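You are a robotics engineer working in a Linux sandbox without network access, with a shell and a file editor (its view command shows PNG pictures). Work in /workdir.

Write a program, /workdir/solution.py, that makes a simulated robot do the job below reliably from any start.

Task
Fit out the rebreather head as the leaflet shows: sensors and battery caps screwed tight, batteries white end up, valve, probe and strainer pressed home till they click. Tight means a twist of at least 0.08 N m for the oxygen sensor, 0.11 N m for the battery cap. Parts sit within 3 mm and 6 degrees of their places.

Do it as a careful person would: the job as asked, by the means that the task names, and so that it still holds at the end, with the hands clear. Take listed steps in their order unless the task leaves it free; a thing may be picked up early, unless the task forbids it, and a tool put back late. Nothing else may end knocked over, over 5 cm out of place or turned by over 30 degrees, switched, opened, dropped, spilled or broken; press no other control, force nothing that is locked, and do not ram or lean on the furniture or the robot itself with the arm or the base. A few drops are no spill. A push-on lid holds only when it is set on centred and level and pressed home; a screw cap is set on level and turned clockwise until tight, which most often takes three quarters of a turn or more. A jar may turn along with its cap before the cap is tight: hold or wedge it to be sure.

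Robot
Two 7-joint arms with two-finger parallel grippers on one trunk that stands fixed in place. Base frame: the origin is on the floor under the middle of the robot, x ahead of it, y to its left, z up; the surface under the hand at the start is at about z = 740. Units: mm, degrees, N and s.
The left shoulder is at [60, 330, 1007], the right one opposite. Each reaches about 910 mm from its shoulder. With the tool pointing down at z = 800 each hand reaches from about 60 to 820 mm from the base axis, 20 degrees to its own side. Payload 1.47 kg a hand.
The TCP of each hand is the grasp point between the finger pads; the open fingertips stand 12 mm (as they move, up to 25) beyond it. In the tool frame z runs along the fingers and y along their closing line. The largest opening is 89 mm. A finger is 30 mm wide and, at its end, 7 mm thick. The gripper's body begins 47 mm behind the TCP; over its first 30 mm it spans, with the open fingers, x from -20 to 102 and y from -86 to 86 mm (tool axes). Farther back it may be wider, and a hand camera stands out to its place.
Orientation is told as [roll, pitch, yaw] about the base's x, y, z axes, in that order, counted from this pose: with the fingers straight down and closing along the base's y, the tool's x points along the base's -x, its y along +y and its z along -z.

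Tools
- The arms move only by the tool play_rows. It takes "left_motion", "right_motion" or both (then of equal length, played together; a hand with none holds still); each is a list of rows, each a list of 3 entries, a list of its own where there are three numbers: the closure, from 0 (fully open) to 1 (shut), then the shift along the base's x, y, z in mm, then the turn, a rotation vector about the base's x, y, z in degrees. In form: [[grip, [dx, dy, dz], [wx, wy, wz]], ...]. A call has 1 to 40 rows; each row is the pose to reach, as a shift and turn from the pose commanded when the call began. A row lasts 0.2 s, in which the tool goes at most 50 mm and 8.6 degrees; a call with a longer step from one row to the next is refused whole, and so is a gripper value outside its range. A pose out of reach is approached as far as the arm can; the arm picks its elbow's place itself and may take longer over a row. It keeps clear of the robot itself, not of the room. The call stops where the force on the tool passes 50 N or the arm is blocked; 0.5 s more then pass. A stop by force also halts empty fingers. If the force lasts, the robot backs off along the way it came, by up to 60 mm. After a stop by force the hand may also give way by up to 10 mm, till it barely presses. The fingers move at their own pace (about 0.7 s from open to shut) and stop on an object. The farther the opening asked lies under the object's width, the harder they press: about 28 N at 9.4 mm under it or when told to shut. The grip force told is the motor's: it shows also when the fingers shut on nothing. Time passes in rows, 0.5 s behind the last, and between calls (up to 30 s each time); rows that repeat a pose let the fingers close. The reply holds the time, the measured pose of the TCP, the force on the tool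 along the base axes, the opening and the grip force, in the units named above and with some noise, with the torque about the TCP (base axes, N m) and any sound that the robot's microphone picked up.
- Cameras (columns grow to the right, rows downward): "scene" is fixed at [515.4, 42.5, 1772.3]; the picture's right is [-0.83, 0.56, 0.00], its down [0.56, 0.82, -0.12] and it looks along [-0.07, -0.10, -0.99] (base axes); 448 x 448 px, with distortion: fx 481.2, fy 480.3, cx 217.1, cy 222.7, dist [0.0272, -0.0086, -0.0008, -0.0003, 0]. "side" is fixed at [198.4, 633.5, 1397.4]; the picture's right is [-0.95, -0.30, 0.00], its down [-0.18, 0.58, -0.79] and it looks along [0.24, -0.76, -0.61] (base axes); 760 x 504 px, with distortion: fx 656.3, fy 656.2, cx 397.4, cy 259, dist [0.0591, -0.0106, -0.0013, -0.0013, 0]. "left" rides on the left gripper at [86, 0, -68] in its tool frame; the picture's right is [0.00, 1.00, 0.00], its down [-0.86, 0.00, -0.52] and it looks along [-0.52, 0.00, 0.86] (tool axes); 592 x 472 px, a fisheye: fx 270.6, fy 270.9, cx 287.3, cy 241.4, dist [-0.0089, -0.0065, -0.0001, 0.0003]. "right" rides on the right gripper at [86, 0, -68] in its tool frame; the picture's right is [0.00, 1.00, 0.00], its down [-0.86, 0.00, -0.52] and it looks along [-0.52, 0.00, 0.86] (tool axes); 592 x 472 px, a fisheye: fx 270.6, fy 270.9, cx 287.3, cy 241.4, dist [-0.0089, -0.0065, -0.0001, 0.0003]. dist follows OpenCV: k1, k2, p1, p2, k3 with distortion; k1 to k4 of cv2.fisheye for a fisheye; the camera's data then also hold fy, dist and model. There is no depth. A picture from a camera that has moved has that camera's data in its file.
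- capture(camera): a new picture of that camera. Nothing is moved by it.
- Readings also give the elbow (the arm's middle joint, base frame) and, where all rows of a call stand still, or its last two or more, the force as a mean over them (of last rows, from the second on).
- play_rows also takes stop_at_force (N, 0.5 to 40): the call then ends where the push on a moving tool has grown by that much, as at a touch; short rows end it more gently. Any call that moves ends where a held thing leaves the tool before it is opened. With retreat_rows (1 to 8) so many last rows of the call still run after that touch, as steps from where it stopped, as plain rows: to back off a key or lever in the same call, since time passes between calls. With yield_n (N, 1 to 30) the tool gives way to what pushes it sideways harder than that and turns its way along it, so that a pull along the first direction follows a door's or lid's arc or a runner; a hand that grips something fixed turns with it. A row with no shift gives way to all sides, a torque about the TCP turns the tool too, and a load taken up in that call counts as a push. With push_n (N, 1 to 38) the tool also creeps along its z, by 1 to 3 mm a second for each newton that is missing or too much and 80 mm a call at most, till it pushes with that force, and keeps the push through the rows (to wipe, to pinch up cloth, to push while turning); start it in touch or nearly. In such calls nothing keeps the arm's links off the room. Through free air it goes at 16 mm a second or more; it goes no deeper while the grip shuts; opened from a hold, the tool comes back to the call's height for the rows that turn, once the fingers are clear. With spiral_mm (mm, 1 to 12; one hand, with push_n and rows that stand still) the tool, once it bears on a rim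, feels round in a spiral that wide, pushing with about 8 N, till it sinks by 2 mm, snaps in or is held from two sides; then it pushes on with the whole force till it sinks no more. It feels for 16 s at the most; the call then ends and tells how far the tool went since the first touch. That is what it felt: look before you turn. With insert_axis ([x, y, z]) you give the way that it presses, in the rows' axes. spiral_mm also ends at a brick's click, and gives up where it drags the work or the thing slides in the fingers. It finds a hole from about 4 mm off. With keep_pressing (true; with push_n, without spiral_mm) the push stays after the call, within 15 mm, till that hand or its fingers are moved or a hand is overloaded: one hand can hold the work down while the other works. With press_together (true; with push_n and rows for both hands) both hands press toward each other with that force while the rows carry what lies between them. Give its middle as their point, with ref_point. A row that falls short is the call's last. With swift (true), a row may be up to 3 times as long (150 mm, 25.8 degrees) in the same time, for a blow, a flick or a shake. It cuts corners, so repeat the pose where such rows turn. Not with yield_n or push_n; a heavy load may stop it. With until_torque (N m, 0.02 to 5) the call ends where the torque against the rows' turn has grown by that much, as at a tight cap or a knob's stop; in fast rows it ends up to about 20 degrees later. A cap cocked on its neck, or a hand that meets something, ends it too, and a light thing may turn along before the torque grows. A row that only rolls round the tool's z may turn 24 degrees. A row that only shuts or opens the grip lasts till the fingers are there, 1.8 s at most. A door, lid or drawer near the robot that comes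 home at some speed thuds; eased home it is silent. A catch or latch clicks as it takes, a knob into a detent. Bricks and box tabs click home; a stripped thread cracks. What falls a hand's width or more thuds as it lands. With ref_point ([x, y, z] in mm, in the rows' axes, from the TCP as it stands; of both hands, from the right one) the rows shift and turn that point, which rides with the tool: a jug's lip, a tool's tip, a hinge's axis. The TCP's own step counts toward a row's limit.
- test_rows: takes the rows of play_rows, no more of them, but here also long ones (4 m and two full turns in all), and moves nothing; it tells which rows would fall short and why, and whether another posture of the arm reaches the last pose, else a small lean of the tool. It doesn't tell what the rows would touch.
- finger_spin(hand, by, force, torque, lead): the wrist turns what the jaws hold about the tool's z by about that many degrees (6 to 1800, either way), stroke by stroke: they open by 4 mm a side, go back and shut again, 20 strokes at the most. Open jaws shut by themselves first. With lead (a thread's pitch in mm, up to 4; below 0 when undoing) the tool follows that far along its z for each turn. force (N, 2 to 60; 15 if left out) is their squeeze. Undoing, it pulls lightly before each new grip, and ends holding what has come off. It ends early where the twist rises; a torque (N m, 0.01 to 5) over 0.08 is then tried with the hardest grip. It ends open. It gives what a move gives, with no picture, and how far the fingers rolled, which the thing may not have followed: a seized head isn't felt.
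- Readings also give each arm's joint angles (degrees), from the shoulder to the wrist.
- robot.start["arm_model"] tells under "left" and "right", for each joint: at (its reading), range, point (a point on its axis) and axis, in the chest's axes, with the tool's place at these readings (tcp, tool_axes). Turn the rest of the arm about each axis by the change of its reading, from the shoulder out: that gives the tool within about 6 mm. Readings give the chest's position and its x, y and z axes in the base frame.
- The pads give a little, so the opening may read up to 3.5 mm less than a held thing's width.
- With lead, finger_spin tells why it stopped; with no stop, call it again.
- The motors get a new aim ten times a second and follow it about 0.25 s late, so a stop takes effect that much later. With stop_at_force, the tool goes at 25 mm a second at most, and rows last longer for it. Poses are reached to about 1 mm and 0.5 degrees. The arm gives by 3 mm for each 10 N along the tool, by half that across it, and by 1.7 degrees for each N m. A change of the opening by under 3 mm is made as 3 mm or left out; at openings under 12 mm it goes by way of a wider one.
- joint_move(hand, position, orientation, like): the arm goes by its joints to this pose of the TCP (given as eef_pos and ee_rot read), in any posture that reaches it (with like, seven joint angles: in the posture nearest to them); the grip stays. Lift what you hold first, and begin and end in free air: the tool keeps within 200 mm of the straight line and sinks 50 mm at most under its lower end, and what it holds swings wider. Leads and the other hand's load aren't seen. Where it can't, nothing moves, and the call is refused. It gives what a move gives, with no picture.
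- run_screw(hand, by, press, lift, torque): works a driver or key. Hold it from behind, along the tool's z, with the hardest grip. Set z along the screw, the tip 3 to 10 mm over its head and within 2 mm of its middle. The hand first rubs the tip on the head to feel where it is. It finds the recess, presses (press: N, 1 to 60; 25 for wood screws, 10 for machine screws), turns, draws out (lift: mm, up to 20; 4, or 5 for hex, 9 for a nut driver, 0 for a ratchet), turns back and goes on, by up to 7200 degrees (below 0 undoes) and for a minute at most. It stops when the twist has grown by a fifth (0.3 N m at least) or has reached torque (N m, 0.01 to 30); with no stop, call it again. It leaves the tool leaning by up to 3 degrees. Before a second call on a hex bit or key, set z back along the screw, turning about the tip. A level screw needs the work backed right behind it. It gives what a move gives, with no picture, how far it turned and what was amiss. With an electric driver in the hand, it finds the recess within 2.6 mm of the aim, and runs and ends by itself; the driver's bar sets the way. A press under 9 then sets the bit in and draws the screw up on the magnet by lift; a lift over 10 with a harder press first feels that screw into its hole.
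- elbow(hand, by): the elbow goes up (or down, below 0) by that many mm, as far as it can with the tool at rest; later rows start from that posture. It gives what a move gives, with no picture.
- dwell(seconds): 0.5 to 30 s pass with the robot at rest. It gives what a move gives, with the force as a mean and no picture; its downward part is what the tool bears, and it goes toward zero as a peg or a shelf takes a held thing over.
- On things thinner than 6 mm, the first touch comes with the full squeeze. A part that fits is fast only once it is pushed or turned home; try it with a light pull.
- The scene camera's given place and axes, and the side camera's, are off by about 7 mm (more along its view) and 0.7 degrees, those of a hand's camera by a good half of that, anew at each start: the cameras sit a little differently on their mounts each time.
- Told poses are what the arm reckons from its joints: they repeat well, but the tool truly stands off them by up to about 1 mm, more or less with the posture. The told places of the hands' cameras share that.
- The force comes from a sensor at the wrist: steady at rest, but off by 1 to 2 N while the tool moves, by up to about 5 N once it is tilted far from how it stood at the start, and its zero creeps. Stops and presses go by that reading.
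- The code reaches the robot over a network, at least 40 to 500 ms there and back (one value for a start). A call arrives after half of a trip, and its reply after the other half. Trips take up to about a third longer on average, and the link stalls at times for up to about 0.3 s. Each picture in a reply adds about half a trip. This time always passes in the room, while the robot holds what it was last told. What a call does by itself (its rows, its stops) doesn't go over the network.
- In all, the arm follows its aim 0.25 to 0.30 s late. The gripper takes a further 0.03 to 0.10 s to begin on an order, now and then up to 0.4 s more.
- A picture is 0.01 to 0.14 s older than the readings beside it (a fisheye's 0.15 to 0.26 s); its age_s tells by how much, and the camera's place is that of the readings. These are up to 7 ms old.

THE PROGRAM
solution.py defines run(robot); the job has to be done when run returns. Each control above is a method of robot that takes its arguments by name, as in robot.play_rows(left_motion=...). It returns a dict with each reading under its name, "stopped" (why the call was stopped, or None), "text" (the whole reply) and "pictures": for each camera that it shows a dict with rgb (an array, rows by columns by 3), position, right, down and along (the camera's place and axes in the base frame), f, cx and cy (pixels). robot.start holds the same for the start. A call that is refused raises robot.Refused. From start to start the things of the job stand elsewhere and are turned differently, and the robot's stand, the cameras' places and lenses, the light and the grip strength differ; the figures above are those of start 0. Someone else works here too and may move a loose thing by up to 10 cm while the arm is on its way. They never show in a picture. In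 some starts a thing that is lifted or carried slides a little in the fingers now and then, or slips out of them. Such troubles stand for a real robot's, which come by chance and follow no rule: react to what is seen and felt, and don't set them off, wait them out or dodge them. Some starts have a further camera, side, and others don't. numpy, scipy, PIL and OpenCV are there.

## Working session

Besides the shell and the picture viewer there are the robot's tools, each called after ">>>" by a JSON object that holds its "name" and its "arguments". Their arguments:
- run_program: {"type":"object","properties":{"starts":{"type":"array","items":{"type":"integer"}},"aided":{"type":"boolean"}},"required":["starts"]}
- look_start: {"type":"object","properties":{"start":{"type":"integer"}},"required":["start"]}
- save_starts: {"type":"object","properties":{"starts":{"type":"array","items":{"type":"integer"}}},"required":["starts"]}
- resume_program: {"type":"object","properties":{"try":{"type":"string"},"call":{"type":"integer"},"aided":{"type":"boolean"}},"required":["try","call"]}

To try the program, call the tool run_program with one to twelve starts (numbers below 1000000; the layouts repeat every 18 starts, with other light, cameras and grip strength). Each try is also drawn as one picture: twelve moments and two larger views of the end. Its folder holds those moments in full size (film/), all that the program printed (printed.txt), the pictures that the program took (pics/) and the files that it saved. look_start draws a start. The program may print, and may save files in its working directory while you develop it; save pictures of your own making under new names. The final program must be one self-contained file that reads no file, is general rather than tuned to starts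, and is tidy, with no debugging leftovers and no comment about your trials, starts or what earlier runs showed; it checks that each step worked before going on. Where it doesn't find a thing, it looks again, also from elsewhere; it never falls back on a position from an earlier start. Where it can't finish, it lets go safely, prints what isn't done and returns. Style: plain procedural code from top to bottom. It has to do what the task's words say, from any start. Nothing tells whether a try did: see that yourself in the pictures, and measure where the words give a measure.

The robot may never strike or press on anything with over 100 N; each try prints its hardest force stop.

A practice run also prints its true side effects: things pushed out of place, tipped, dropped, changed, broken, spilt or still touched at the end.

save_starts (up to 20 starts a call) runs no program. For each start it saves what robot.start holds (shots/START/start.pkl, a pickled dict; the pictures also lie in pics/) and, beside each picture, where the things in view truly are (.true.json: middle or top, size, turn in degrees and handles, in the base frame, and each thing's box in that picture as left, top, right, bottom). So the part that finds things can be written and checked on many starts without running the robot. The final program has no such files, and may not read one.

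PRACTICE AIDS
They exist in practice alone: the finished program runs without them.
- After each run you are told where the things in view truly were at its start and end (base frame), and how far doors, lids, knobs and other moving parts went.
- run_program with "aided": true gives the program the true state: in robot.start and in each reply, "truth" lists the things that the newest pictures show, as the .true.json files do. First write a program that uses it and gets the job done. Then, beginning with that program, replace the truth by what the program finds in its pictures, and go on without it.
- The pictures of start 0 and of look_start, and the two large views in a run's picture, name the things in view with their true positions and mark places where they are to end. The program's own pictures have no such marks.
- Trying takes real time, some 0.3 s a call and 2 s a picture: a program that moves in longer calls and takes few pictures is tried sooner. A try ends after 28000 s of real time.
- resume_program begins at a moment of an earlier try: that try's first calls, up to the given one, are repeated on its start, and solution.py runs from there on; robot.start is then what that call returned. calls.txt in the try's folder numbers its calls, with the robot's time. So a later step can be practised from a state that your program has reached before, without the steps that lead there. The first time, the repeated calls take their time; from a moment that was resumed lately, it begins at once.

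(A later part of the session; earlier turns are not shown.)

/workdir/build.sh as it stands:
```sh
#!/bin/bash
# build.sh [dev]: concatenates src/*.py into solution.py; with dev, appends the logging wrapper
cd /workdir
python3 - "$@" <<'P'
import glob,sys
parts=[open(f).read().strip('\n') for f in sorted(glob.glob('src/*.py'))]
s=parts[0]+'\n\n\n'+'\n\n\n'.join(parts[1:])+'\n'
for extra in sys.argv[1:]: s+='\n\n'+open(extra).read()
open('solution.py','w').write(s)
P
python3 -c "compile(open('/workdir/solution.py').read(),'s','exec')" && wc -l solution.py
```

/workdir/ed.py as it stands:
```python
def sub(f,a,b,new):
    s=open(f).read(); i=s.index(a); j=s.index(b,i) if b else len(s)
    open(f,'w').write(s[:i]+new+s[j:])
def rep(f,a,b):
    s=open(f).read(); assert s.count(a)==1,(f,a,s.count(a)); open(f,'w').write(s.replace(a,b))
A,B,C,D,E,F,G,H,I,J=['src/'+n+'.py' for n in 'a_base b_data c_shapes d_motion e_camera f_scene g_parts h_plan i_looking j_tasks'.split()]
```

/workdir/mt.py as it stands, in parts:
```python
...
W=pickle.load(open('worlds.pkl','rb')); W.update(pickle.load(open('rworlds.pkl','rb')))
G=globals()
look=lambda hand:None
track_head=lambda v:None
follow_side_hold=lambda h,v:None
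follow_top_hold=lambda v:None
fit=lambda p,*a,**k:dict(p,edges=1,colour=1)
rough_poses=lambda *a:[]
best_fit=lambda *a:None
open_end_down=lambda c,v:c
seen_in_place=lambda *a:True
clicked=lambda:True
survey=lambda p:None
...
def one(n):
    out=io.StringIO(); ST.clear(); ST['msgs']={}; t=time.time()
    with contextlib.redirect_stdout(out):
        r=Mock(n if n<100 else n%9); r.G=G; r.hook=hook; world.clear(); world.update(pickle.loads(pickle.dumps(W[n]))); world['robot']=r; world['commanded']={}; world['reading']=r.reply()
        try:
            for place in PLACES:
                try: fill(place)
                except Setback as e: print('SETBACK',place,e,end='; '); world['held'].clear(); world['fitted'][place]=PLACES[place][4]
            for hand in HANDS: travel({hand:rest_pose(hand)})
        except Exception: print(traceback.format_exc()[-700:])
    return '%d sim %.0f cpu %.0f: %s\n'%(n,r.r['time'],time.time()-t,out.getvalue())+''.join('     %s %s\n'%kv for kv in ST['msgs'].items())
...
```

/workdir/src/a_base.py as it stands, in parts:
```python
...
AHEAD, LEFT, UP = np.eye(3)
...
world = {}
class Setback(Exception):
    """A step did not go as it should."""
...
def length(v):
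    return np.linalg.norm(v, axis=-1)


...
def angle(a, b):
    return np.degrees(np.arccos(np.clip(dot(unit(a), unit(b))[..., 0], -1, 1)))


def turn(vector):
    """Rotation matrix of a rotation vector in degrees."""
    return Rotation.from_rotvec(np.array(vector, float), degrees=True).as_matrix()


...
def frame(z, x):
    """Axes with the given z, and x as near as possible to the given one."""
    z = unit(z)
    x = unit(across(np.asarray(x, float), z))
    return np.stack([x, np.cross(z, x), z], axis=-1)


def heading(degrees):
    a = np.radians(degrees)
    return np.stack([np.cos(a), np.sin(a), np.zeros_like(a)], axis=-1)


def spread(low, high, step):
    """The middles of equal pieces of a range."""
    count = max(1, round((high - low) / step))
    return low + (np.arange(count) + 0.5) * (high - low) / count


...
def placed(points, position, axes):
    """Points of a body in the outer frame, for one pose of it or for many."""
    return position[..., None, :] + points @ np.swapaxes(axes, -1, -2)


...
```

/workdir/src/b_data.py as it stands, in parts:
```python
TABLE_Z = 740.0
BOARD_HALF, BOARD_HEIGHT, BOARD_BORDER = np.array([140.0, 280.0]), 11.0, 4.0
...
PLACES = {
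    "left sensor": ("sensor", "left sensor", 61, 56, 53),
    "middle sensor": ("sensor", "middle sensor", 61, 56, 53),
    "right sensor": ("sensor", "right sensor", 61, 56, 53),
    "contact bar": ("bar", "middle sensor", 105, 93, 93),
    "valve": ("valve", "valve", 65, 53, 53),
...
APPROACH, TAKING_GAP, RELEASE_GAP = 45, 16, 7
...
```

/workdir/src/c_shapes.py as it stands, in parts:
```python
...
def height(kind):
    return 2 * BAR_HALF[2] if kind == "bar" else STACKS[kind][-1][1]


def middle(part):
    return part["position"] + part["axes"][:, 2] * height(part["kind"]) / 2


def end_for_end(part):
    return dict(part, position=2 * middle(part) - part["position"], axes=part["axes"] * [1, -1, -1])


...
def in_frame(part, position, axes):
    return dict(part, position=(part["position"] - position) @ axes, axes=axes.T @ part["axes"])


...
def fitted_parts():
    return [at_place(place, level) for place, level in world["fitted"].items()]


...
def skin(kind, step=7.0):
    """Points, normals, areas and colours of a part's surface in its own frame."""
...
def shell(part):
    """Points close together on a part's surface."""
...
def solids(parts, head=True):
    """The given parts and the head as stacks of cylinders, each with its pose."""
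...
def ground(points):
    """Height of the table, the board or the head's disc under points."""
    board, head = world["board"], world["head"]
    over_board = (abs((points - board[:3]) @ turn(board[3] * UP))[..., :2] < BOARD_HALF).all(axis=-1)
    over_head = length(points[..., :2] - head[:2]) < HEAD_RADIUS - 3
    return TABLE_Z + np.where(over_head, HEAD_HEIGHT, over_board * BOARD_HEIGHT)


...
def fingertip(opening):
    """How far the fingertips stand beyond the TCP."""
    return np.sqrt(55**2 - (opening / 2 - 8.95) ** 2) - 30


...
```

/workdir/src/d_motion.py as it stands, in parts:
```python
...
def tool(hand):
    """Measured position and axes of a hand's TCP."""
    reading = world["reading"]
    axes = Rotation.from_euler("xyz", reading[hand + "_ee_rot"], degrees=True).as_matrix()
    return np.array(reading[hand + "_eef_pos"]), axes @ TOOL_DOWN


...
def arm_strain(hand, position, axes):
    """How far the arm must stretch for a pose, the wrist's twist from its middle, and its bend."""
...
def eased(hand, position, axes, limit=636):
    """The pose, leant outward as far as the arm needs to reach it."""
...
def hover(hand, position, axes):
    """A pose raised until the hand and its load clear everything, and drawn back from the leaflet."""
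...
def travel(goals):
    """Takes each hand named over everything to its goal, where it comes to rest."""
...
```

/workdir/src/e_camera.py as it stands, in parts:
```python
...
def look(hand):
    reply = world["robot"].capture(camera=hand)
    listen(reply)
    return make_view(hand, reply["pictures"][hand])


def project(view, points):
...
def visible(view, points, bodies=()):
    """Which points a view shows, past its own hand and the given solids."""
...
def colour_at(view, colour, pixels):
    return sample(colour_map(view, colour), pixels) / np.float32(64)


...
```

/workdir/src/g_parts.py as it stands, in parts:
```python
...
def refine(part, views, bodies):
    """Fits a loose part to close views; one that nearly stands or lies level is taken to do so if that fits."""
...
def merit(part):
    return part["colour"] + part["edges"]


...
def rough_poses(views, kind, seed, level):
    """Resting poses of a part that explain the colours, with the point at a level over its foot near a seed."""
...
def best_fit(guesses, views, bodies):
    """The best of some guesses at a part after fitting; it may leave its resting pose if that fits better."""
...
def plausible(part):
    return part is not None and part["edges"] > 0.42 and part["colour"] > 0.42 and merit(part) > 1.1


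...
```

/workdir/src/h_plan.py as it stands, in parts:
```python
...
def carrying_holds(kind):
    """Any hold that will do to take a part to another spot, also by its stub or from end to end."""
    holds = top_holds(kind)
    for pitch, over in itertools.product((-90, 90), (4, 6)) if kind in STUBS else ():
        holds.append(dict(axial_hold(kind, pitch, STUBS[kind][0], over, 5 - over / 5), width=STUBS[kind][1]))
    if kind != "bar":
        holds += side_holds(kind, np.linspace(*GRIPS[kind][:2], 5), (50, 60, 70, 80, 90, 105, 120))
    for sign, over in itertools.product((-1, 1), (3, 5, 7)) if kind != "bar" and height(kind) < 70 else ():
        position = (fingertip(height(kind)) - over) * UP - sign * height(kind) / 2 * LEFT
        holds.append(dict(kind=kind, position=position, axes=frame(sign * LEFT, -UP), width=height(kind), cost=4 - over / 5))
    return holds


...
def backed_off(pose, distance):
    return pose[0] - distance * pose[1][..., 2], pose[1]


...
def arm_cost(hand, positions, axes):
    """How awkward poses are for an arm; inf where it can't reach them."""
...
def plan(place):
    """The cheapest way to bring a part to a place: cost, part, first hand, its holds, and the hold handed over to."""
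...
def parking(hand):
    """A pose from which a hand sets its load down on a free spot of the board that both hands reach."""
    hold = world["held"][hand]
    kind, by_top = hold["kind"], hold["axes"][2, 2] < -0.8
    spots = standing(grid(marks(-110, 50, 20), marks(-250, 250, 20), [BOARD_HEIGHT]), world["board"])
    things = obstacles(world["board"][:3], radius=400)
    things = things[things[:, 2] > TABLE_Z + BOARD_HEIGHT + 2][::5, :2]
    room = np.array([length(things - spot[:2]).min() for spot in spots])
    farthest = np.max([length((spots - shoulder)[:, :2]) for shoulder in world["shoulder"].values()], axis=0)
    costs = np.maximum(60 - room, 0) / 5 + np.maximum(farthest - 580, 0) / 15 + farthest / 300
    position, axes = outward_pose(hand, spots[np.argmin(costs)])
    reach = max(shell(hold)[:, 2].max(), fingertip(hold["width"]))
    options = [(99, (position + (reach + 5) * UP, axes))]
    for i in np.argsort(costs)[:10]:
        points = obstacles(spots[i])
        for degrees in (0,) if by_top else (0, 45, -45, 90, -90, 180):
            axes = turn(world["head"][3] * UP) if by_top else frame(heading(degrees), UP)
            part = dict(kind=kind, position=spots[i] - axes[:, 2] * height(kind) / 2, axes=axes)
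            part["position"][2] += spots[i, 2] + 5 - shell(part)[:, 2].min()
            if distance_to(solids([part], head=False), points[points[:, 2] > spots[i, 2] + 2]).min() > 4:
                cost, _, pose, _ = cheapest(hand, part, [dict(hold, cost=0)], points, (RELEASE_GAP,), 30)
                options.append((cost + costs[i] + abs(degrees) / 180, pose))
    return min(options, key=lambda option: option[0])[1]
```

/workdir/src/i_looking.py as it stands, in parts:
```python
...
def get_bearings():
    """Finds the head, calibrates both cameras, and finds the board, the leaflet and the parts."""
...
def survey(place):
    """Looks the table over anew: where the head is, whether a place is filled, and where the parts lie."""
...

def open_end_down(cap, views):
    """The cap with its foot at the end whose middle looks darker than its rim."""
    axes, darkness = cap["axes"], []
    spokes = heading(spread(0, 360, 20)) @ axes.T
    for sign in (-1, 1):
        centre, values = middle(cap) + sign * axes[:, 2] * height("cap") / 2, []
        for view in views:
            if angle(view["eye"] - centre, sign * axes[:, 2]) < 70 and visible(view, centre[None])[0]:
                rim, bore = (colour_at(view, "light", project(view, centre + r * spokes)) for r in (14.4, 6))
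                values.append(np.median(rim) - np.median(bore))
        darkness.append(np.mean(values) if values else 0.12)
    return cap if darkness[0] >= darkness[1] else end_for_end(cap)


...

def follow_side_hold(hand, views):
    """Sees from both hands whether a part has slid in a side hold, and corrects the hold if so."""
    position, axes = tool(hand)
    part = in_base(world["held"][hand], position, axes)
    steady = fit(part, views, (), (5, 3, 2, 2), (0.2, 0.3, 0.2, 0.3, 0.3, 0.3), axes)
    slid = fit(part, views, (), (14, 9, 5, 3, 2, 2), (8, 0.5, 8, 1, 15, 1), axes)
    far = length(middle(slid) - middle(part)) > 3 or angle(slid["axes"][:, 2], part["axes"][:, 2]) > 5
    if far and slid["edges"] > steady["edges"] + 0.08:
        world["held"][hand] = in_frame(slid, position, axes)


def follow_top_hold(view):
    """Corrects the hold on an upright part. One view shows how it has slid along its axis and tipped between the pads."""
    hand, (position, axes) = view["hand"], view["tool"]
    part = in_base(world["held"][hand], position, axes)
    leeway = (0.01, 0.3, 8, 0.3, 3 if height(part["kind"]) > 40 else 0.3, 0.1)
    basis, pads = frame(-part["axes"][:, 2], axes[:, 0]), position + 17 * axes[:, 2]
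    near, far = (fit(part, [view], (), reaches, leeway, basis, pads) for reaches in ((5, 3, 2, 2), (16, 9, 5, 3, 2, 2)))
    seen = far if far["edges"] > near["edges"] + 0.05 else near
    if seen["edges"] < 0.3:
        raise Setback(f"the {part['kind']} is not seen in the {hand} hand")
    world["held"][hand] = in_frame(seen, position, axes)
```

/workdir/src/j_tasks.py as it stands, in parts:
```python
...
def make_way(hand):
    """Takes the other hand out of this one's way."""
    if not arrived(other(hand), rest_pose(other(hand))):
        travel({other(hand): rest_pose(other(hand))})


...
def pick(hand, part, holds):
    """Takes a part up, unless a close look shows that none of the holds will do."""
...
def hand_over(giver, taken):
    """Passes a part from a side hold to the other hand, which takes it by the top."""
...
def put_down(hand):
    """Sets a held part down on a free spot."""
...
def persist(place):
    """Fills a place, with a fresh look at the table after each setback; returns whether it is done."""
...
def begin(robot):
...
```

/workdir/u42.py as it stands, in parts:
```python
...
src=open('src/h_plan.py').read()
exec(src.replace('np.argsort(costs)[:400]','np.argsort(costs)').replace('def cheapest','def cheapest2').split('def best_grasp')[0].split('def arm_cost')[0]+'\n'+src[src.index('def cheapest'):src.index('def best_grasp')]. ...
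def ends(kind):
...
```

View /workdir/v/a.png

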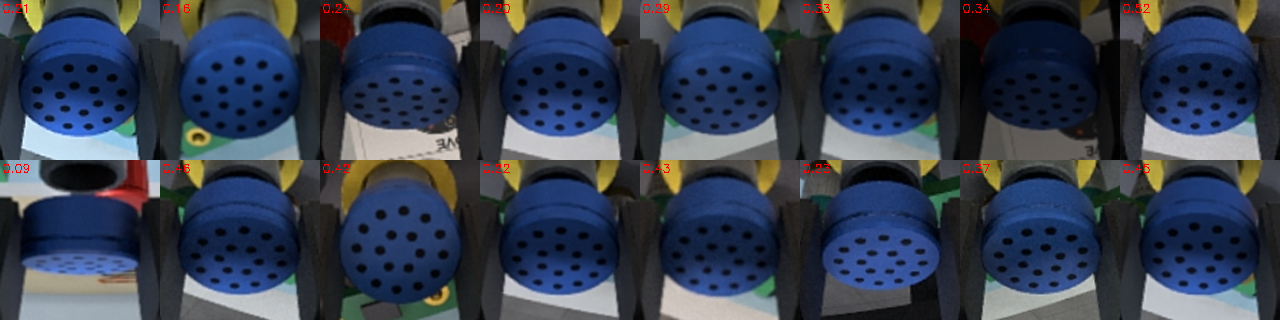

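```bash
cd /workdir && python3 - <<'P'
from ed import *
sub(I,'def open_end_down(','def follow_side_hold(','''def openness(part, views, sign):
    """How open a cap's top (1) or foot (-1) looks: an open end's rim stands out from its bore. 0 if it is not seen."""
    normal = sign * part["axes"][:, 2]
    centre, spokes = middle(part) + normal * height(part["kind"]) / 2, heading(spread(0, 360, 15)) @ part["axes"].T
    values = []
    for view in views:
        shown = visible(view, centre + 14 * spokes)
        if angle(view["eye"] - centre, normal) < 76 and shown.mean() > 0.5:
            rim, bore = (colour_at(view, "light", project(view, centre + radius * spokes[shown])) for radius in (14, 10))
            values.append(np.median(abs(rim - bore)) - 0.27)
    return np.mean(values) if values else 0


def wrong_way_round(part, views):
    return part["kind"] == "cap" and openness(part, views, 1) > openness(part, views, -1)


def bodies_beside(part):
    return solids([p for p in world["loose"] if p is not part] + fitted_parts())


def clear_views(views, part):
    points = placed(skin(part["kind"])[0], part["position"], part["axes"])
    return [view for view in views if visible(view, points, bodies_beside(part)).mean() > 0.75]


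def look_around(hand, part, pose):
    """Views of a part from the way to a grasp and from other sides, until enough of them show it."""
    stance, views = backed_off(pose, APPROACH), []
    needed = 3 if part["kind"] == "cap" and abs(part["axes"][2, 2]) < 0.7 else 2
    for roll in (90, 0, 180, -90):
        axes = turn(-np.sign(arm_strain(hand, *pose)[1]) * roll * UP) @ frame(-UP, stance[1][:, 0])
        goal = hover(hand, *eased(hand, middle(part) + 60 * UP, axes)) if roll else stance
        if len(clear_views(views, part)) < needed and arm_cost(hand, *goal) < np.inf:
            travel({hand: goal})
            views.append(look(hand))
    return views


def inspect(hand, part, pose):
    """Looks at a part from close by and corrects its pose and those of its neighbours."""
    kind, views = part["kind"], look_around(hand, part, pose)
    for near in [p for p in world["loose"] if p is not part and length(middle(p) - middle(part)) < 90]:
        if len(clear_views(views, near)) > 1:
            seen = refine(near, clear_views(views, near), bodies_beside(near))
            near.update(seen if merit(seen) > 1.45 else {})
    views, bodies = clear_views(views, part) or views, bodies_beside(part)
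    seen = refine(part, views, bodies)
    rival = best_fit(rough_poses(views, kind, middle(part), height(kind) / 2), views, bodies)
    if rival is not None and merit(rival) > merit(seen) + 0.15:
        seen = refine(rival, views, bodies)
    if not plausible(seen):
        raise Setback(f"the {kind} is not where it was")
    part.update(end_for_end(seen) if wrong_way_round(seen, views) else seen)


''')
rep(I,'''        raise Setback(f"the {part['kind']} is not seen in the {hand} hand")
    world["held"][hand] = in_frame(seen, position, axes)''','''        raise Setback(f"the {part['kind']} is not seen in the {hand} hand")
    world["held"][hand] = in_frame(seen, position, axes)
    if wrong_way_round(seen, [view]):
        raise Setback(f"the {part['kind']} is upside down in the {hand} hand")''')
rep(H,'''    things = things[things[:, 2] > TABLE_Z + BOARD_HEIGHT + 2][::5, :2]
''','''    things = np.vstack([things[things[:, 2] > TABLE_Z + BOARD_HEIGHT + 2][::5], tool(hand)[0]])[:, :2]
''')
rep(H,'''    for sign, over in itertools.product((-1, 1), (3, 5, 7)) if kind != "bar" and height(kind) < 70 else ():
        position = (fingertip(height(kind)) - over) * UP - sign * height(kind) / 2 * LEFT
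        holds.append(dict(kind=kind, position=position, axes=frame(sign * LEFT, -UP), width=height(kind), cost=4 - over / 5))
''','''    span = height(kind)
    for sign, over, aside in itertools.product((-1, 1), (3, 5, 7), (-6, 0, 6)) if kind != "bar" and span < 70 else ():
        position, cost = np.array([aside, -sign * span / 2, fingertip(span) - over]), 4 + (abs(aside) - over) / 5
        holds.append(dict(kind=kind, position=position, axes=frame(sign * LEFT, -UP), width=span, cost=cost))
''')
rep(H,'np.argsort(costs)[:400]','np.argsort(costs)[:900]')
P
cat rl.py; cat mock.py | head -60; cat rs.py; cat resume.py
```

```text
"""random layouts -> rworlds.pkl"""
exec(open('/workdir/off.py').read())
W=pickle.load(open('worlds.pkl','rb'))
def gen(seed):
    r=np.random.default_rng(seed); world.clear(); world.update(pickle.loads(pickle.dumps(W[seed%9])))
    h=np.array([r.choice([530,580,630,680]),r.choice([20,-30,-80,-130]),740,0.])
    world['head']=h; world['board']=h-[25,0,0,0]; world['leaflet']=h+[r.uniform(150,177),r.uniform(-80,80),0,r.uniform(-8,8)]
    L=world['loose']=[dict(kind='bar',position=h[:3]+[-40,195,23],axes=np.eye(3))]
    for kind,side,plie in [('sleeve',1,0),('strainer',-1,0),('tube',1,.3)]+[('battery',-1,.3)]*2+[('cap',-1,.15)]*2+[('sensor',1,.95)]*3+[('valve',-1,.95),('probe',-1,1)]:
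        lie=r.random()<plie
        for _ in range(4000):
            xy=np.array([r.uniform(-165,105),side*r.uniform(-100,280)])
            if lie and r.random()<.3: xy+=r.normal(size=2)*45
            ax=frame(heading(r.uniform(0,360)),UP) if lie else np.eye(3)
            if lie and kind=='tube': ax=frame(ax[:,2]-0.1*UP,UP)
            p=dict(kind=kind,position=h[:3]+[*xy,0]-ax[:,2]*height(kind)/2,axes=ax)
            s=shell(p); g=ground(s)
            if g.max()>g.min() or g.max()>760: continue
            p['position'][2]-=(s[:,2]-g).min()
            o=obstacles(middle(p)); o=o[o[:,2]>ground(o)]
            if len(o)==0 or distance_to(solids([p],head=False),o).min()>(r.uniform(0,25) if lie else r.uniform(12,25)): L.append(p); break
        else: raise
    return pickle.loads(pickle.dumps(dict(world)))
pickle.dump({s:gen(s) for s in range(100,160)},open('rworlds.pkl','wb'))
"""kinematic mock: checks rows, tracks poses"""
import pickle,numpy as np
from scipy.spatial.transform import Rotation as Ro
D=np.diag([-1.,1,-1])
class Mock:
    class Refused(Exception): pass
    def __init__(s,n):
        s.start=pickle.load(open(f'/workdir/shots/{n}/start.pkl','rb')); s.r={k:v for k,v in s.start.items() if k not in('pictures','arm_model')}; s.r['text']=''
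        s.P={h:np.array(s.r[h+'_eef_pos']) for h in('left','right')}; s.R={h:Ro.from_euler('xyz',s.r[h+'_ee_rot'],degrees=True).as_matrix()@D for h in s.P}
        s.hook=None; s.G=None
    def reply(s):
        s.r=dict(s.r)
        for h in s.P:
            s.r[h+'_eef_pos']=s.P[h].round(2).tolist(); s.r[h+'_ee_rot']=Ro.from_matrix(s.R[h]@D).as_euler('xyz',degrees=True).round(2).tolist()
            j=list(s.r[h+'_joint angles']); j[2]=0; j[6]=float(s.G['joint_senses'](h)[1]*s.G['arm_strain'](h,s.P[h],s.R[h])[1]); s.r[h+'_joint angles']=j
        return dict(s.r)
    def play_rows(s,**k):
        s.r['stopped']=None; s.r['text']=''; f=3 if k.get('swift') else 1
        for h in s.P:
            rows=k.get(h+'_motion')
            if not rows: continue
            assert 1<=len(rows)<=40
            p0,R0=s.P[h],s.R[h]
            for g,d,w in rows:
                p=p0+d; R=Ro.from_rotvec(w,degrees=True).as_matrix()@R0
                assert np.linalg.norm(p-s.P[h])<=50*f and np.degrees(Ro.from_matrix(R@s.R[h].T).magnitude())<=8.6*f,(p-s.P[h],np.degrees(Ro.from_matrix(R@s.R[h].T).magnitude()))
                s.P[h],s.R[h]=p,R; s.r[h+'_gripper_width']=88.8*(1-g)
                if s.hook and s.hook(s,h,k): break
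        s.r['time']+=0.7+0.2*len(k.get('left_motion') or k.get('right_motion'))
        return s.reply()
    def capture(s,camera): return dict(s.r,pictures=s.start['pictures'])
    def dwell(s,seconds): return s.reply()
    def finger_spin(s,**k): s.r['stopped']='the twist at the wrist rose to the torque asked for'; s.r['time']+=85; return s.reply()
    def joint_move(s,**k): raise s.Refused()
    def elbow(s,**k): return s.reply()
"""rs.py TRY VIEW CODEFILE: sets up a resume and prints the call number"""
import json,sys,re,os
t,view,code=sys.argv[1],int(sys.argv[2]),sys.argv[3]
cfg=json.load(open('resume.json')) if os.path.exists('resume.json') else {}
cfg[t.split('start')[1]]={'try':t,'view':view,'code':code}
json.dump(cfg,open('resume.json','w'))
caps=[l.split() for l in open(f'runs/{t}/calls.txt') if 'capture' in l]
print(caps[view])
def _resume():
    """restores the world of the last look before the moment of resuming"""
    import json
    cfg = json.load(open("/workdir/resume.json"))[str(_START)]
    V = []
    with open(f"/workdir/runs/{cfg['try']}/views.pkl", "rb") as f:
        while True:
            try: v = pickle.load(f); v.pop("png"); V.append(v)
            except EOFError: break
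    return V[cfg["view"]], cfg
def dev_run(robot):
    v, cfg = _resume()
    world.update(v["world"]); world.update(robot=robot, reading=robot.start)
    if "arm_model" not in robot.start: robot.start["arm_model"] = pickle.load(open("/workdir/shots/0/start.pkl", "rb"))["arm_model"]
    for k, x in cfg.get("extra", {}).items(): world.setdefault(k, x)
    send("dwell", seconds=0.5)
    globals()["robot"] = robot
    exec(open("/workdir/" + cfg["code"]).read(), globals())
```

```bash
cd /workdir && python3 - <<'P'
s=open('mt.py').read()
s=s.replace("open_end_down=lambda c,v:c","clear_views=lambda v,p:v\nwrong_way_round=lambda *a:False")
s=s.replace("G=globals()","""G=globals()
for n in (0,1,2,3,4,5,6,7,8,11,12,13):
    w=W[200+n]=pickle.loads(pickle.dumps(W[n])); w['skip']=6
    w['loose']=[end_for_end(p) if p['kind'] in('cap','strainer','battery','tube') and p['axes'][2,2]>.98 else p for p in w['loose'] if p['kind'] not in('sensor','bar','valve','probe')]
    w['fitted']={p:PLACES[p][4] for p in list(PLACES)[:6]}
    w=W[300+n]=pickle.loads(pickle.dumps(W[n])); world.clear(); world.update(w); w['skip']=11; L=[]
    for p in w['loose']:
        if p['kind'] in('sleeve','strainer'):
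            ax=frame(heading(n*47.),UP); q=dict(p,axes=ax,position=middle(p)-ax[:,2]*height(p['kind'])/2); s=shell(q); q['position']=q['position']-UP*(s[:,2]-ground(s)).min(); L.append(q)
    w['loose']=L; w['fitted']={p:PLACES[p][4] for p in list(PLACES)[:11]}
""")
s=s.replace("for place in PLACES:\n","for place in list(PLACES)[world.get('skip',0):]:\n")
open('mt.py','w').write(s)
P
time python3 mt.py "[200+n for n in (0,1,2,3,4,5,6,7)]+[300+n for n in (0,1,2,3,4,5,6,7)]" 2>&1 | cut -c1-400
```

```text
200 sim 519 cpu 32: 
     ('reach', 'left', ('hand_over', 'travel')) [428.0, 110.0, 19.0]
201 sim 495 cpu 33: 
     ('reach', 'right', ('pick', 'inspect', 'look_around', 'travel')) [433.0, 177.0, 77.0]
     ('reach', 'left', ('hand_over', 'travel')) [466.0, 88.0, 17.0]
202 sim 502 cpu 28: 
     ('reach', 'left', ('hand_over', 'travel')) [520.0, 74.0, 16.0]
203 sim 530 cpu 27: 
204 sim 525 cpu 29: 
205 sim 504 cpu 32: 
     ('reach', 'left', ('hand_over', 'travel')) [460.0, -60.0, 19.0]
206 sim 524 cpu 30: 
     ('reach', 'left', ('hand_over', 'travel')) [539.0, 74.0, 18.0]
207 sim 541 cpu 33: 
300 sim 108 cpu 12: 
     ('reach', 'right', ('pick', 'inspect', 'look_around', 'travel')) [433.0, 177.0, 77.0]
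     ('hands', 'left', ('hand_over', 'travel')) (np.float64(7.4), [459.0, 155.0, 996.0])
301 sim 111 cpu 8: 
302 sim 104 cpu 7: 
303 sim 103 cpu 7: 
304 sim 107 cpu 8: 
305 sim 104 cpu 8: 
306 sim 104 cpu 11: 
307 sim 105 cpu 9: 
real	2m37.456s
user	5m5.889s
sys	0m5.008s
```

```bash
cd /workdir && cat > exp3.py <<'P'
def _flip(kind, place, lay=False):
    global wrong_way_round
    keep = wrong_way_round; wrong_way_round = lambda *a: False
    all_ = world["loose"]
    part = [p for p in all_ if p["kind"] == kind and p["axes"][2, 2] > 0.9][0]
    part.update(end_for_end(part))
    global best_fit, follow_top_hold, follow_side_hold, inspect
    kept = inspect, follow_side_hold
    def inspect(hand, part, pose):
        part.update(end_for_end(part)); kept[0](hand, part, pose); part.update(end_for_end(part))
    follow_side_hold = lambda *a: None
    hidden = [p for p in all_ if p["kind"] == kind and p is not part]
    for p in hidden: p["kind"] = {"cap": "sleeve", "battery": "tube"}[kind]
    cost, part, hand, holds, taken = plan(place)
    pick(hand, part, holds)
    if not lay:
        hand = hand_over(hand, taken); make_way(hand); look(hand)
    put_down(hand)
    wrong_way_round = keep; inspect, follow_side_hold = kept
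    survey(place)
def dev_run(robot):
    global screw_tight
    begin(robot); get_bearings()
    screw_tight = lambda hand, place: hand
    e = {54: "S", 72: "S", 65: "L", 60: "L", 56: "C", 67: "C", 59: "B", 62: "T", 64: "S"}[_START]
    if e in "SL":
        _flip("strainer", "strainer", e == "L")
        part = [p for p in world["loose"] if p["kind"] == "strainer"][0]
        cost, part, hand, holds, taken = plan("strainer")
        pick(hand, part, holds)
        if taken: hand = hand_over(hand, taken)
        make_way(hand); look(hand); put_down(hand)
    if e == "C":
        _flip("cap", "left cap"); persist("left cap"); persist("right cap")
    if e == "B":
        _flip("battery", "left battery"); persist("left battery"); persist("right battery")
    if e == "T":
        _flip("tube", "tube"); persist("tube")
P
./build.sh devwrap.py exp3.py
```

```text
2120 solution.py
```

>>> {"name": "run_program", "arguments": {"starts": [54,64,65,60,56,67,59,62], "aided": true}}

```text
start 54: the program ran to its end; ended at 256 s after 90 calls; force stops 0; side effects: none; picture: runs/019_start54/film.png
truly, at the start (base frame, mm): sensor contact bar middle [490.0, 165.0, 769.0], turned -90.0 degrees; battery middle [468.0, -179.0, 783.0], turned 85.0 degrees; battery middle [368.0, -49.0, 783.0], turned 29.0 degrees; centre tube middle [539.0, 209.0, 791.0], turned -173.0 degrees; water trap sleeve middle [562.0, 106.0, 769.0], turned 156.0 degrees; oxygen sensor middle [412.0, -73.0, 766.0], turned 74.0 degrees; oxygen sensor middle [630.0, 127.0, 766.0], turned 125.0 degrees; oxygen sensor middle [374.0, 206.0, 765.0], turned 92.0 degrees; battery cap middle [543.0, -176.0, 765.0], turned -81.0 degrees; battery cap middle [383.0, -145.0, 765.0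], turned -54.0 degrees; solenoid valve middle [519.0, -232.0, 764.0], turned -31.0 degrees; temperature probe middle [556.0, -224.0, 759.0], turned -19.0 degrees; strainer cap middle [615.0, -298.0, 759.0], turned 79.0 degrees; rebreather head middle [530.0, -30.0, 797.0], turned -90.0 degrees; rebreather job board middle [505.0, -30.0, 754.0], turned -90.0 degrees
truly, at the end (base frame, mm): sensor contact bar middle [490.0, 165.0, 769.0], turned -90.0 degrees; battery middle [468.0, -179.0, 783.0], turned 85.0 degrees; battery middle [368.0, -49.0, 783.0], turned 29.0 degrees; centre tube middle [539.0, 209.0, 791.0], turned -173.0 degrees; water trap sleeve middle [562.0, 106.0, 769.0], turned 156.0 degrees; oxygen sensor middle [412.0, -73.0, 766.0], turned 74.0 degrees; oxygen sensor middle [630.0, 127.0, 766.0], turned 125.0 degrees; oxygen sensor middle [374.0, 206.0, 765.0], turned 92.0 degrees; battery cap middle [543.0, -176.0, 765.0], turned -81.0 degrees; battery cap middle [383.0, -145.0, 765.0], turned -54.0 degrees; solenoid valve middle [519.0, -232.0, 764.0], turned -31.0 degrees; temperature probe middle [556.0, -224.0, 759.0], turned -19.0 degrees; strainer cap middle [395.0, -18.0, 759.0], turned 44.0 degrees; rebreather job board middle [505.0, -30.0, 754.0], turned -90.0 degrees; rebreather head middle [530.0, -30.0, 797.0], turned -90.0 degrees; blue hose middle [652.0, -455.0, 744.0]

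start 64: the program ran to its end; ended at 208 s after 86 calls; force stops 0; side effects: none; picture: runs/019_start64/film.png
truly, at the start (base frame, mm): sensor contact bar middle [540.0, 215.0, 769.0], turned -90.0 degrees; battery middle [498.0, -212.0, 783.0], turned -169.0 degrees; battery middle [634.0, -156.0, 783.0], turned 2.0 degrees; centre tube middle [433.0, 258.0, 791.0], turned -78.0 degrees; water trap sleeve middle [652.0, 189.0, 769.0], turned -132.0 degrees; oxygen sensor middle [422.0, 95.0, 765.0], turned -7.0 degrees; oxygen sensor middle [437.0, 39.0, 765.0], turned -42.0 degrees; oxygen sensor middle [437.0, 181.0, 765.0], turned -140.0 degrees; battery cap middle [451.0, -55.0, 765.0], turned 3.0 degrees; battery cap middle [724.0, -231.0, 757.0], turned -86.0 degrees; solenoid valve middle [628.0, -205.0, 763.0], turned 135.0 degrees; temperature probe middle [580.0, -97.0, 758.0], turned 92.0 degrees; strainer cap middle [534.0, -128.0, 759.0], turned 63.0 degrees; rebreather head middle [580.0, 20.0, 797.0], turned -90.0 degrees; rebreather job board middle [555.0, 20.0, 754.0], turned -90.0 degrees
truly, at the end (base frame, mm): sensor contact bar middle [540.0, 215.0, 769.0], turned -90.0 degrees; battery middle [498.0, -212.0, 783.0], turned -169.0 degrees; battery middle [634.0, -156.0, 783.0], turned 2.0 degrees; centre tube middle [433.0, 258.0, 791.0], turned -78.0 degrees; water trap sleeve middle [652.0, 189.0, 769.0], turned -132.0 degrees; oxygen sensor middle [423.0, 95.0, 766.0], turned 33.0 degrees; oxygen sensor middle [439.0, 38.0, 766.0], turned -10.0 degrees; oxygen sensor middle [436.0, 182.0, 766.0], turned 114.0 degrees; battery cap middle [451.0, -55.0, 765.0], turned 3.0 degrees; battery cap middle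 [724.0, -231.0, 757.0], turned -86.0 degrees; solenoid valve middle [631.0, -201.0, 764.0], turned 62.0 degrees; temperature probe middle [581.0, -96.0, 759.0], turned 74.0 degrees; strainer cap middle [524.0, -129.0, 759.0], turned 5.0 degrees; rebreather head middle [580.0, 20.0, 797.0], turned -90.0 degrees; rebreather job board middle [555.0, 20.0, 754.0], turned -90.0 degrees; rebreather head leaflet middle [825.0, 17.0, 873.0], turned -94.0 degrees

start 65: the program ran to its end; ended at 181 s after 75 calls; force stops 0; side effects: none; picture: runs/019_start65/film.png
truly, at the start (base frame, mm): sensor contact bar middle [540.0, 215.0, 769.0], turned -90.0 degrees; battery middle [418.0, -11.0, 783.0], turned -84.0 degrees; battery middle [430.0, -167.0, 783.0], turned 113.0 degrees; centre tube middle [638.0, 380.0, 758.0], turned 158.0 degrees; water trap sleeve middle [419.0, 42.0, 769.0], turned -174.0 degrees; oxygen sensor middle [505.0, 236.0, 766.0], turned -52.0 degrees; oxygen sensor middle [675.0, 177.0, 766.0], turned -22.0 degrees; oxygen sensor middle [501.0, 326.0, 755.0], turned 19.0 degrees; battery cap middle [430.0, 110.0, 765.0], turned 33.0 degrees; battery cap middle [658.0, -215.0, 765.0], turned 44.0 degrees; solenoid valve middle [549.0, -215.0, 764.0], turned 71.0 degrees; temperature probe middle [428.0, -67.0, 758.0], turned 80.0 degrees; strainer cap middle [633.0, -148.0, 759.0], turned 111.0 degrees; rebreather head middle [580.0, 20.0, 797.0], turned -90.0 degrees; rebreather job board middle [555.0, 20.0, 754.0], turned -90.0 degrees; rebreather head leaflet middle [831.0, -56.0, 873.0], turned -90.0 degrees
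truly, at the end (base frame, mm): sensor contact bar middle [540.0, 215.0, 769.0], turned -90.0 degrees; battery middle [418.0, -11.0, 783.0], turned -84.0 degrees; battery middle [430.0, -167.0, 783.0], turned 113.0 degrees; centre tube middle [638.0, 380.0, 758.0], turned 158.0 degrees; water trap sleeve middle [419.0, 42.0, 769.0], turned -174.0 degrees; oxygen sensor middle [505.0, 236.0, 765.0], turned -52.0 degrees; oxygen sensor middle [675.0, 177.0, 766.0], turned -22.0 degrees; oxygen sensor middle [501.0, 326.0, 755.0], turned 19.0 degrees; battery cap middle [430.0, 110.0, 765.0], turned 33.0 degrees; battery cap middle [658.0, -215.0, 765.0], turned 44.0 degrees; solenoid valve middle [549.0, -215.0, 764.0], turned 71.0 degrees; temperature probe middle [428.0, -67.0, 758.0], turned 80.0 degrees; strainer cap middle [484.0, -49.0, 759.0], turned 105.0 degrees; rebreather job board middle [555.0, 20.0, 754.0], turned -90.0 degrees; rebreather head middle [580.0, 20.0, 797.0], turned -90.0 degrees; rebreather head leaflet middle [831.0, -56.0, 873.0], turned -90.0 degrees

start 60: the program ran to its end; ended at 122 s after 43 calls; force stops 0; side effects: none; picture: runs/019_start60/film.png
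truly, at the start (base frame, mm): sensor contact bar middle [590.0, 65.0, 769.0], turned -90.0 degrees; battery middle [548.0, -443.0, 749.0], turned 0.0 degrees; battery middle [568.0, -314.0, 783.0], turned 54.0 degrees; centre tube middle [726.0, 237.0, 758.0], turned 160.0 degrees; water trap sleeve middle [710.0, 27.0, 769.0], turned 173.0 degrees; oxygen sensor middle [480.0, 151.0, 765.0], turned 23.0 degrees; oxygen sensor middle [474.0, 43.0, 766.0], turned -40.0 degrees; oxygen sensor middle [635.0, -3.0, 766.0], turned -104.0 degrees; battery cap middle [735.0, -399.0, 765.0], turned -112.0 degrees; battery cap middle [468.0, -300.0, 765.0], turned 55.0 degrees; solenoid valve middle [618.0, -370.0, 764.0], turned -134.0 degrees; temperature probe middle [496.0, -92.0, 758.0], turned 25.0 degrees; strainer cap middle [700.0, -276.0, 759.0], turned -55.0 degrees; rebreather head middle [630.0, -130.0, 797.0], turned -90.0 degrees; rebreather job board middle [605.0, -130.0, 754.0], turned -90.0 degrees
truly, at the end (base frame, mm): sensor contact bar middle [590.0, 65.0, 769.0], turned -90.0 degrees; battery middle [548.0, -443.0, 749.0], turned 0.0 degrees; battery middle [568.0, -314.0, 783.0], turned 54.0 degrees; centre tube middle [726.0, 237.0, 758.0], turned 160.0 degrees; water trap sleeve middle [710.0, 27.0, 769.0], turned 173.0 degrees; oxygen sensor middle [480.0, 151.0, 765.0], turned 23.0 degrees; oxygen sensor middle [474.0, 43.0, 766.0], turned -40.0 degrees; oxygen sensor middle [635.0, -3.0, 766.0], turned -104.0 degrees; battery cap middle [735.0, -399.0, 765.0], turned -112.0 degrees; battery cap middle [468.0, -300.0, 765.0], turned 55.0 degrees; solenoid valve middle [618.0, -370.0, 764.0], turned -134.0 degrees; temperature probe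 middle [496.0, -92.0, 758.0], turned 25.0 degrees; strainer cap middle [622.0, -271.0, 759.0], turned -58.0 degrees; rebreather head middle [630.0, -130.0, 797.0], turned -90.0 degrees; rebreather job board middle [605.0, -130.0, 754.0], turned -90.0 degrees; blue hose middle [753.0, -555.0, 744.0]
:, 2], -UP)); return _close(hand, hold, pose)
                                                                               ~~~~~~^^^^^^^^^^^^^^^^^^
  File "solution.py", line 2044, in g
    try: r = f(*a, **k)
             ~^^^^^^^^^
  File "solution.py", line 1724, in close_on
    raise Setback(f"the {hand} hand missed the {hold['kind']}")
<run_path>.Setback: the right hand missed the strainer

start 56: the program ran to its end; ended at 295 s after 130 calls; force stops 0; side effects: none; picture: runs/019_start56/film.png
truly, at the start (base frame, mm): sensor contact bar middle [590.0, 65.0, 769.0], turned -90.0 degrees; battery middle [432.0, -263.0, 749.0], turned -85.0 degrees; battery middle [562.0, -289.0, 783.0], turned 21.0 degrees; centre tube middle [819.0, 112.0, 758.0], turned -92.0 degrees; water trap sleeve middle [674.0, 108.0, 769.0], turned 75.0 degrees; oxygen sensor middle [506.0, 146.0, 765.0], turned 119.0 degrees; oxygen sensor middle [485.0, 53.0, 766.0], turned -23.0 degrees; oxygen sensor middle [487.0, -55.0, 766.0], turned -73.0 degrees; battery cap middle [577.0, -344.0, 765.0], turned -77.0 degrees; battery cap middle [678.0, -289.0, 765.0], turned -147.0 degrees; solenoid valve middle [559.0, -393.0, 764.0], turned -82.0 degrees; temperature probe middle [513.0, -215.0, 758.0], turned 60.0 degrees; strainer cap middle [459.0, -350.0, 757.0], turned -32.0 degrees; rebreather head middle [630.0, -130.0, 797.0], turned -90.0 degrees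; rebreather job board middle [605.0, -130.0, 754.0], turned -90.0 degrees
truly, at the end (base frame, mm): sensor contact bar middle [590.0, 65.0, 769.0], turned -90.0 degrees; battery middle [432.0, -263.0, 749.0], turned -85.0 degrees; battery middle [562.0, -289.0, 783.0], turned 21.0 degrees; centre tube middle [819.0, 112.0, 758.0], turned -92.0 degrees; water trap sleeve middle [674.0, 108.0, 769.0], turned 75.0 degrees; oxygen sensor middle [506.0, 146.0, 765.0], turned 119.0 degrees; oxygen sensor middle [485.0, 53.0, 766.0], turned -23.0 degrees; oxygen sensor middle [487.0, -55.0, 766.0], turned -73.0 degrees; battery cap middle [658.0, -76.0, 850.0], turned -43.0 degrees; battery cap middle [658.0, -184.0, 850.0], turned 58.0 degrees; solenoid valve middle [559.0, -393.0, 764.0], turned -82.0 degrees; temperature probe middle [513.0, -215.0, 758.0], turned 60.0 degrees; strainer cap middle [459.0, -350.0, 757.0], turned -32.0 degrees; rebreather head middle [630.0, -130.0, 797.0], turned -90.0 degrees; rebreather job board middle [605.0, -130.0, 754.0], turned -90.0 degrees; rebreather head leaflet middle [896.0, -135.0, 873.0], turned -88.0 degrees

start 67: the program ran to its end; ended at 299 s after 142 calls; force stops 0; side effects: none; picture: runs/019_start67/film.png
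truly, at the start (base frame, mm): sensor contact bar middle [490.0, 215.0, 769.0], turned -90.0 degrees; battery middle [387.0, -148.0, 783.0], turned -18.0 degrees; battery middle [502.0, -200.0, 783.0], turned -80.0 degrees; centre tube middle [641.0, 269.0, 791.0], turned 179.0 degrees; water trap sleeve middle [566.0, 275.0, 769.0], turned 115.0 degrees; oxygen sensor middle [634.0, 177.0, 766.0], turned -30.0 degrees; oxygen sensor middle [554.0, 168.0, 766.0], turned 66.0 degrees; oxygen sensor middle [313.0, 45.0, 754.0], turned 49.0 degrees; battery cap middle [630.0, -119.0, 765.0], turned -158.0 degrees; battery cap middle [370.0, -14.0, 765.0], turned -82.0 degrees; solenoid valve middle [439.0, -181.0, 764.0], turned 116.0 degrees; temperature probe middle [620.0, -185.0, 759.0], turned -14.0 degrees; strainer cap middle [653.0, -232.0, 757.0], turned 35.0 degrees; rebreather head middle [530.0, 20.0, 797.0], turned -90.0 degrees; rebreather job board middle [505.0, 20.0, 754.0], turned -90.0 degrees
truly, at the end (base frame, mm): sensor contact bar middle [490.0, 215.0, 769.0], turned -90.0 degrees; battery middle [387.0, -148.0, 783.0], turned -18.0 degrees; battery middle [502.0, -200.0, 783.0], turned -80.0 degrees; centre tube middle [641.0, 269.0, 791.0], turned 179.0 degrees; water trap sleeve middle [566.0, 275.0, 769.0], turned 115.0 degrees; oxygen sensor middle [634.0, 177.0, 766.0], turned -30.0 degrees; oxygen sensor middle [554.0, 168.0, 766.0], turned 66.0 degrees; oxygen sensor middle [313.0, 45.0, 754.0], turned 49.0 degrees; battery cap middle [558.0, 74.0, 850.0], turned -142.0 degrees; battery cap middle [558.0, -34.0, 850.0], turned -147.0 degrees; solenoid valve middle [439.0, -181.0, 764.0], turned 116.0 degrees; temperature probe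 middle [620.0, -185.0, 759.0], turned -14.0 degrees; strainer cap middle [653.0, -232.0, 757.0], turned 35.0 degrees; rebreather head middle [530.0, 20.0, 797.0], turned -90.0 degrees; rebreather job board middle [505.0, 20.0, 754.0], turned -90.0 degrees; rebreather head leaflet middle [807.0, 8.0, 873.0], turned -88.0 degrees

start 59: the program ran to its end; ended at 427 s after 159 calls; force stops 0; side effects: none; picture: runs/019_start59/film.png
truly, at the start (base frame, mm): sensor contact bar middle [590.0, 115.0, 769.0], turned -90.0 degrees; battery middle [479.0, -109.0, 783.0], turned 142.0 degrees; battery middle [432.0, -201.0, 749.0], turned 87.0 degrees; centre tube middle [675.0, 160.0, 791.0], turned 90.0 degrees; water trap sleeve middle [701.0, 62.0, 769.0], turned 136.0 degrees; oxygen sensor middle [891.0, 175.0, 755.0], turned 178.0 degrees; oxygen sensor middle [475.0, 115.0, 766.0], turned 0.0 degrees; oxygen sensor middle [506.0, -60.0, 766.0], turned 169.0 degrees; battery cap middle [497.0, -1.0, 765.0], turned -96.0 degrees; battery cap middle [656.0, -204.0, 765.0], turned -86.0 degrees; solenoid valve middle [598.0, -232.0, 764.0], turned 81.0 degrees; temperature probe middle [717.0, -258.0, 758.0], turned -44.0 degrees; strainer cap middle [750.0, -363.0, 754.0], turned -127.0 degrees; rebreather head middle [630.0, -80.0, 797.0], turned -90.0 degrees; rebreather job board middle [605.0, -80.0, 754.0], turned -90.0 degrees
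truly, at the end (base frame, mm): sensor contact bar middle [590.0, 115.0, 769.0], turned -90.0 degrees; battery middle [658.0, -134.0, 823.0], turned 77.0 degrees; battery middle [658.0, -25.0, 823.0], turned -116.0 degrees; centre tube middle [675.0, 160.0, 791.0], turned 90.0 degrees; water trap sleeve middle [701.0, 62.0, 769.0], turned 136.0 degrees; oxygen sensor middle [891.0, 175.0, 755.0], turned 178.0 degrees; oxygen sensor middle [475.0, 115.0, 766.0], turned 0.0 degrees; oxygen sensor middle [506.0, -60.0, 766.0], turned 169.0 degrees; battery cap middle [497.0, -1.0, 765.0], turned -96.0 degrees; battery cap middle [656.0, -204.0, 765.0], turned -86.0 degrees; solenoid valve middle [598.0, -232.0, 764.0], turned 81.0 degrees; temperature probe middle [717.0, -258.0, 758.0], turned -44.0 degrees; strainer cap middle [750.0, -363.0, 754.0], turned -127.0 degrees; rebreather head middle [630.0, -80.0, 797.0], turned -90.0 degrees; rebreather job board middle [605.0, -80.0, 754.0], turned -90.0 degrees; rebreather head leaflet middle [889.0, -90.0, 873.0], turned -82.0 degrees
left battery: the right hand missed the battery

start 62: the program ran to its end; ended at 133 s after 43 calls; force stops 0; side effects: none; picture: runs/019_start62/film.png
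truly, at the start (base frame, mm): sensor contact bar middle [540.0, 165.0, 769.0], turned -90.0 degrees; battery middle [382.0, -41.0, 749.0], turned -90.0 degrees; battery middle [456.0, -73.0, 783.0], turned -146.0 degrees; centre tube middle [445.0, 12.0, 791.0], turned -152.0 degrees; water trap sleeve middle [620.0, 125.0, 769.0], turned 90.0 degrees; oxygen sensor middle [679.0, 209.0, 765.0], turned 110.0 degrees; oxygen sensor middle [470.0, 153.0, 778.0], turned -90.0 degrees; oxygen sensor middle [620.0, 183.0, 766.0], turned -156.0 degrees; battery cap middle [503.0, -219.0, 765.0], turned -137.0 degrees; battery cap middle [438.0, -172.0, 765.0], turned -83.0 degrees; solenoid valve middle [642.0, -300.0, 763.0], turned -167.0 degrees; temperature probe middle [457.0, -127.0, 758.0], turned -112.0 degrees; strainer cap middle [657.0, -221.0, 759.0], turned 93.0 degrees; rebreather head middle [580.0, -30.0, 797.0], turned -90.0 degrees; rebreather job board middle [555.0, -30.0, 754.0], turned -90.0 degrees
truly, at the end (base frame, mm): sensor contact bar middle [540.0, 165.0, 769.0], turned -90.0 degrees; battery middle [382.0, -41.0, 749.0], turned -90.0 degrees; battery middle [456.0, -73.0, 783.0], turned -146.0 degrees; centre tube middle [445.0, 12.0, 791.0], turned -152.0 degrees; water trap sleeve middle [620.0, 125.0, 769.0], turned 90.0 degrees; oxygen sensor middle [679.0, 209.0, 765.0], turned 110.0 degrees; oxygen sensor middle [470.0, 153.0, 778.0], turned -90.0 degrees; oxygen sensor middle [620.0, 183.0, 766.0], turned -156.0 degrees; battery cap middle [503.0, -219.0, 765.0], turned -137.0 degrees; battery cap middle [438.0, -172.0, 765.0], turned -83.0 degrees; solenoid valve middle [642.0, -300.0, 763.0], turned -167.0 degrees; temperature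 probe middle [457.0, -127.0, 758.0], turned -112.0 degrees; strainer cap middle [657.0, -221.0, 759.0], turned 93.0 degrees; rebreather job board middle [555.0, -30.0, 754.0], turned -90.0 degrees; rebreather head middle [580.0, -30.0, 797.0], turned -90.0 degrees; rebreather head leaflet middle [839.0, -86.0, 873.0], turned -83.0 degrees
[1][:, 2], -UP)); return _close(hand, hold, pose)
                                                                               ~~~~~~^^^^^^^^^^^^^^^^^^
  File "solution.py", line 2044, in g
    try: r = f(*a, **k)
             ~^^^^^^^^^
  File "solution.py", line 1724, in close_on
    raise Setback(f"the {hand} hand missed the {hold['kind']}")
<run_path>.Setback: the right hand missed the tube
```

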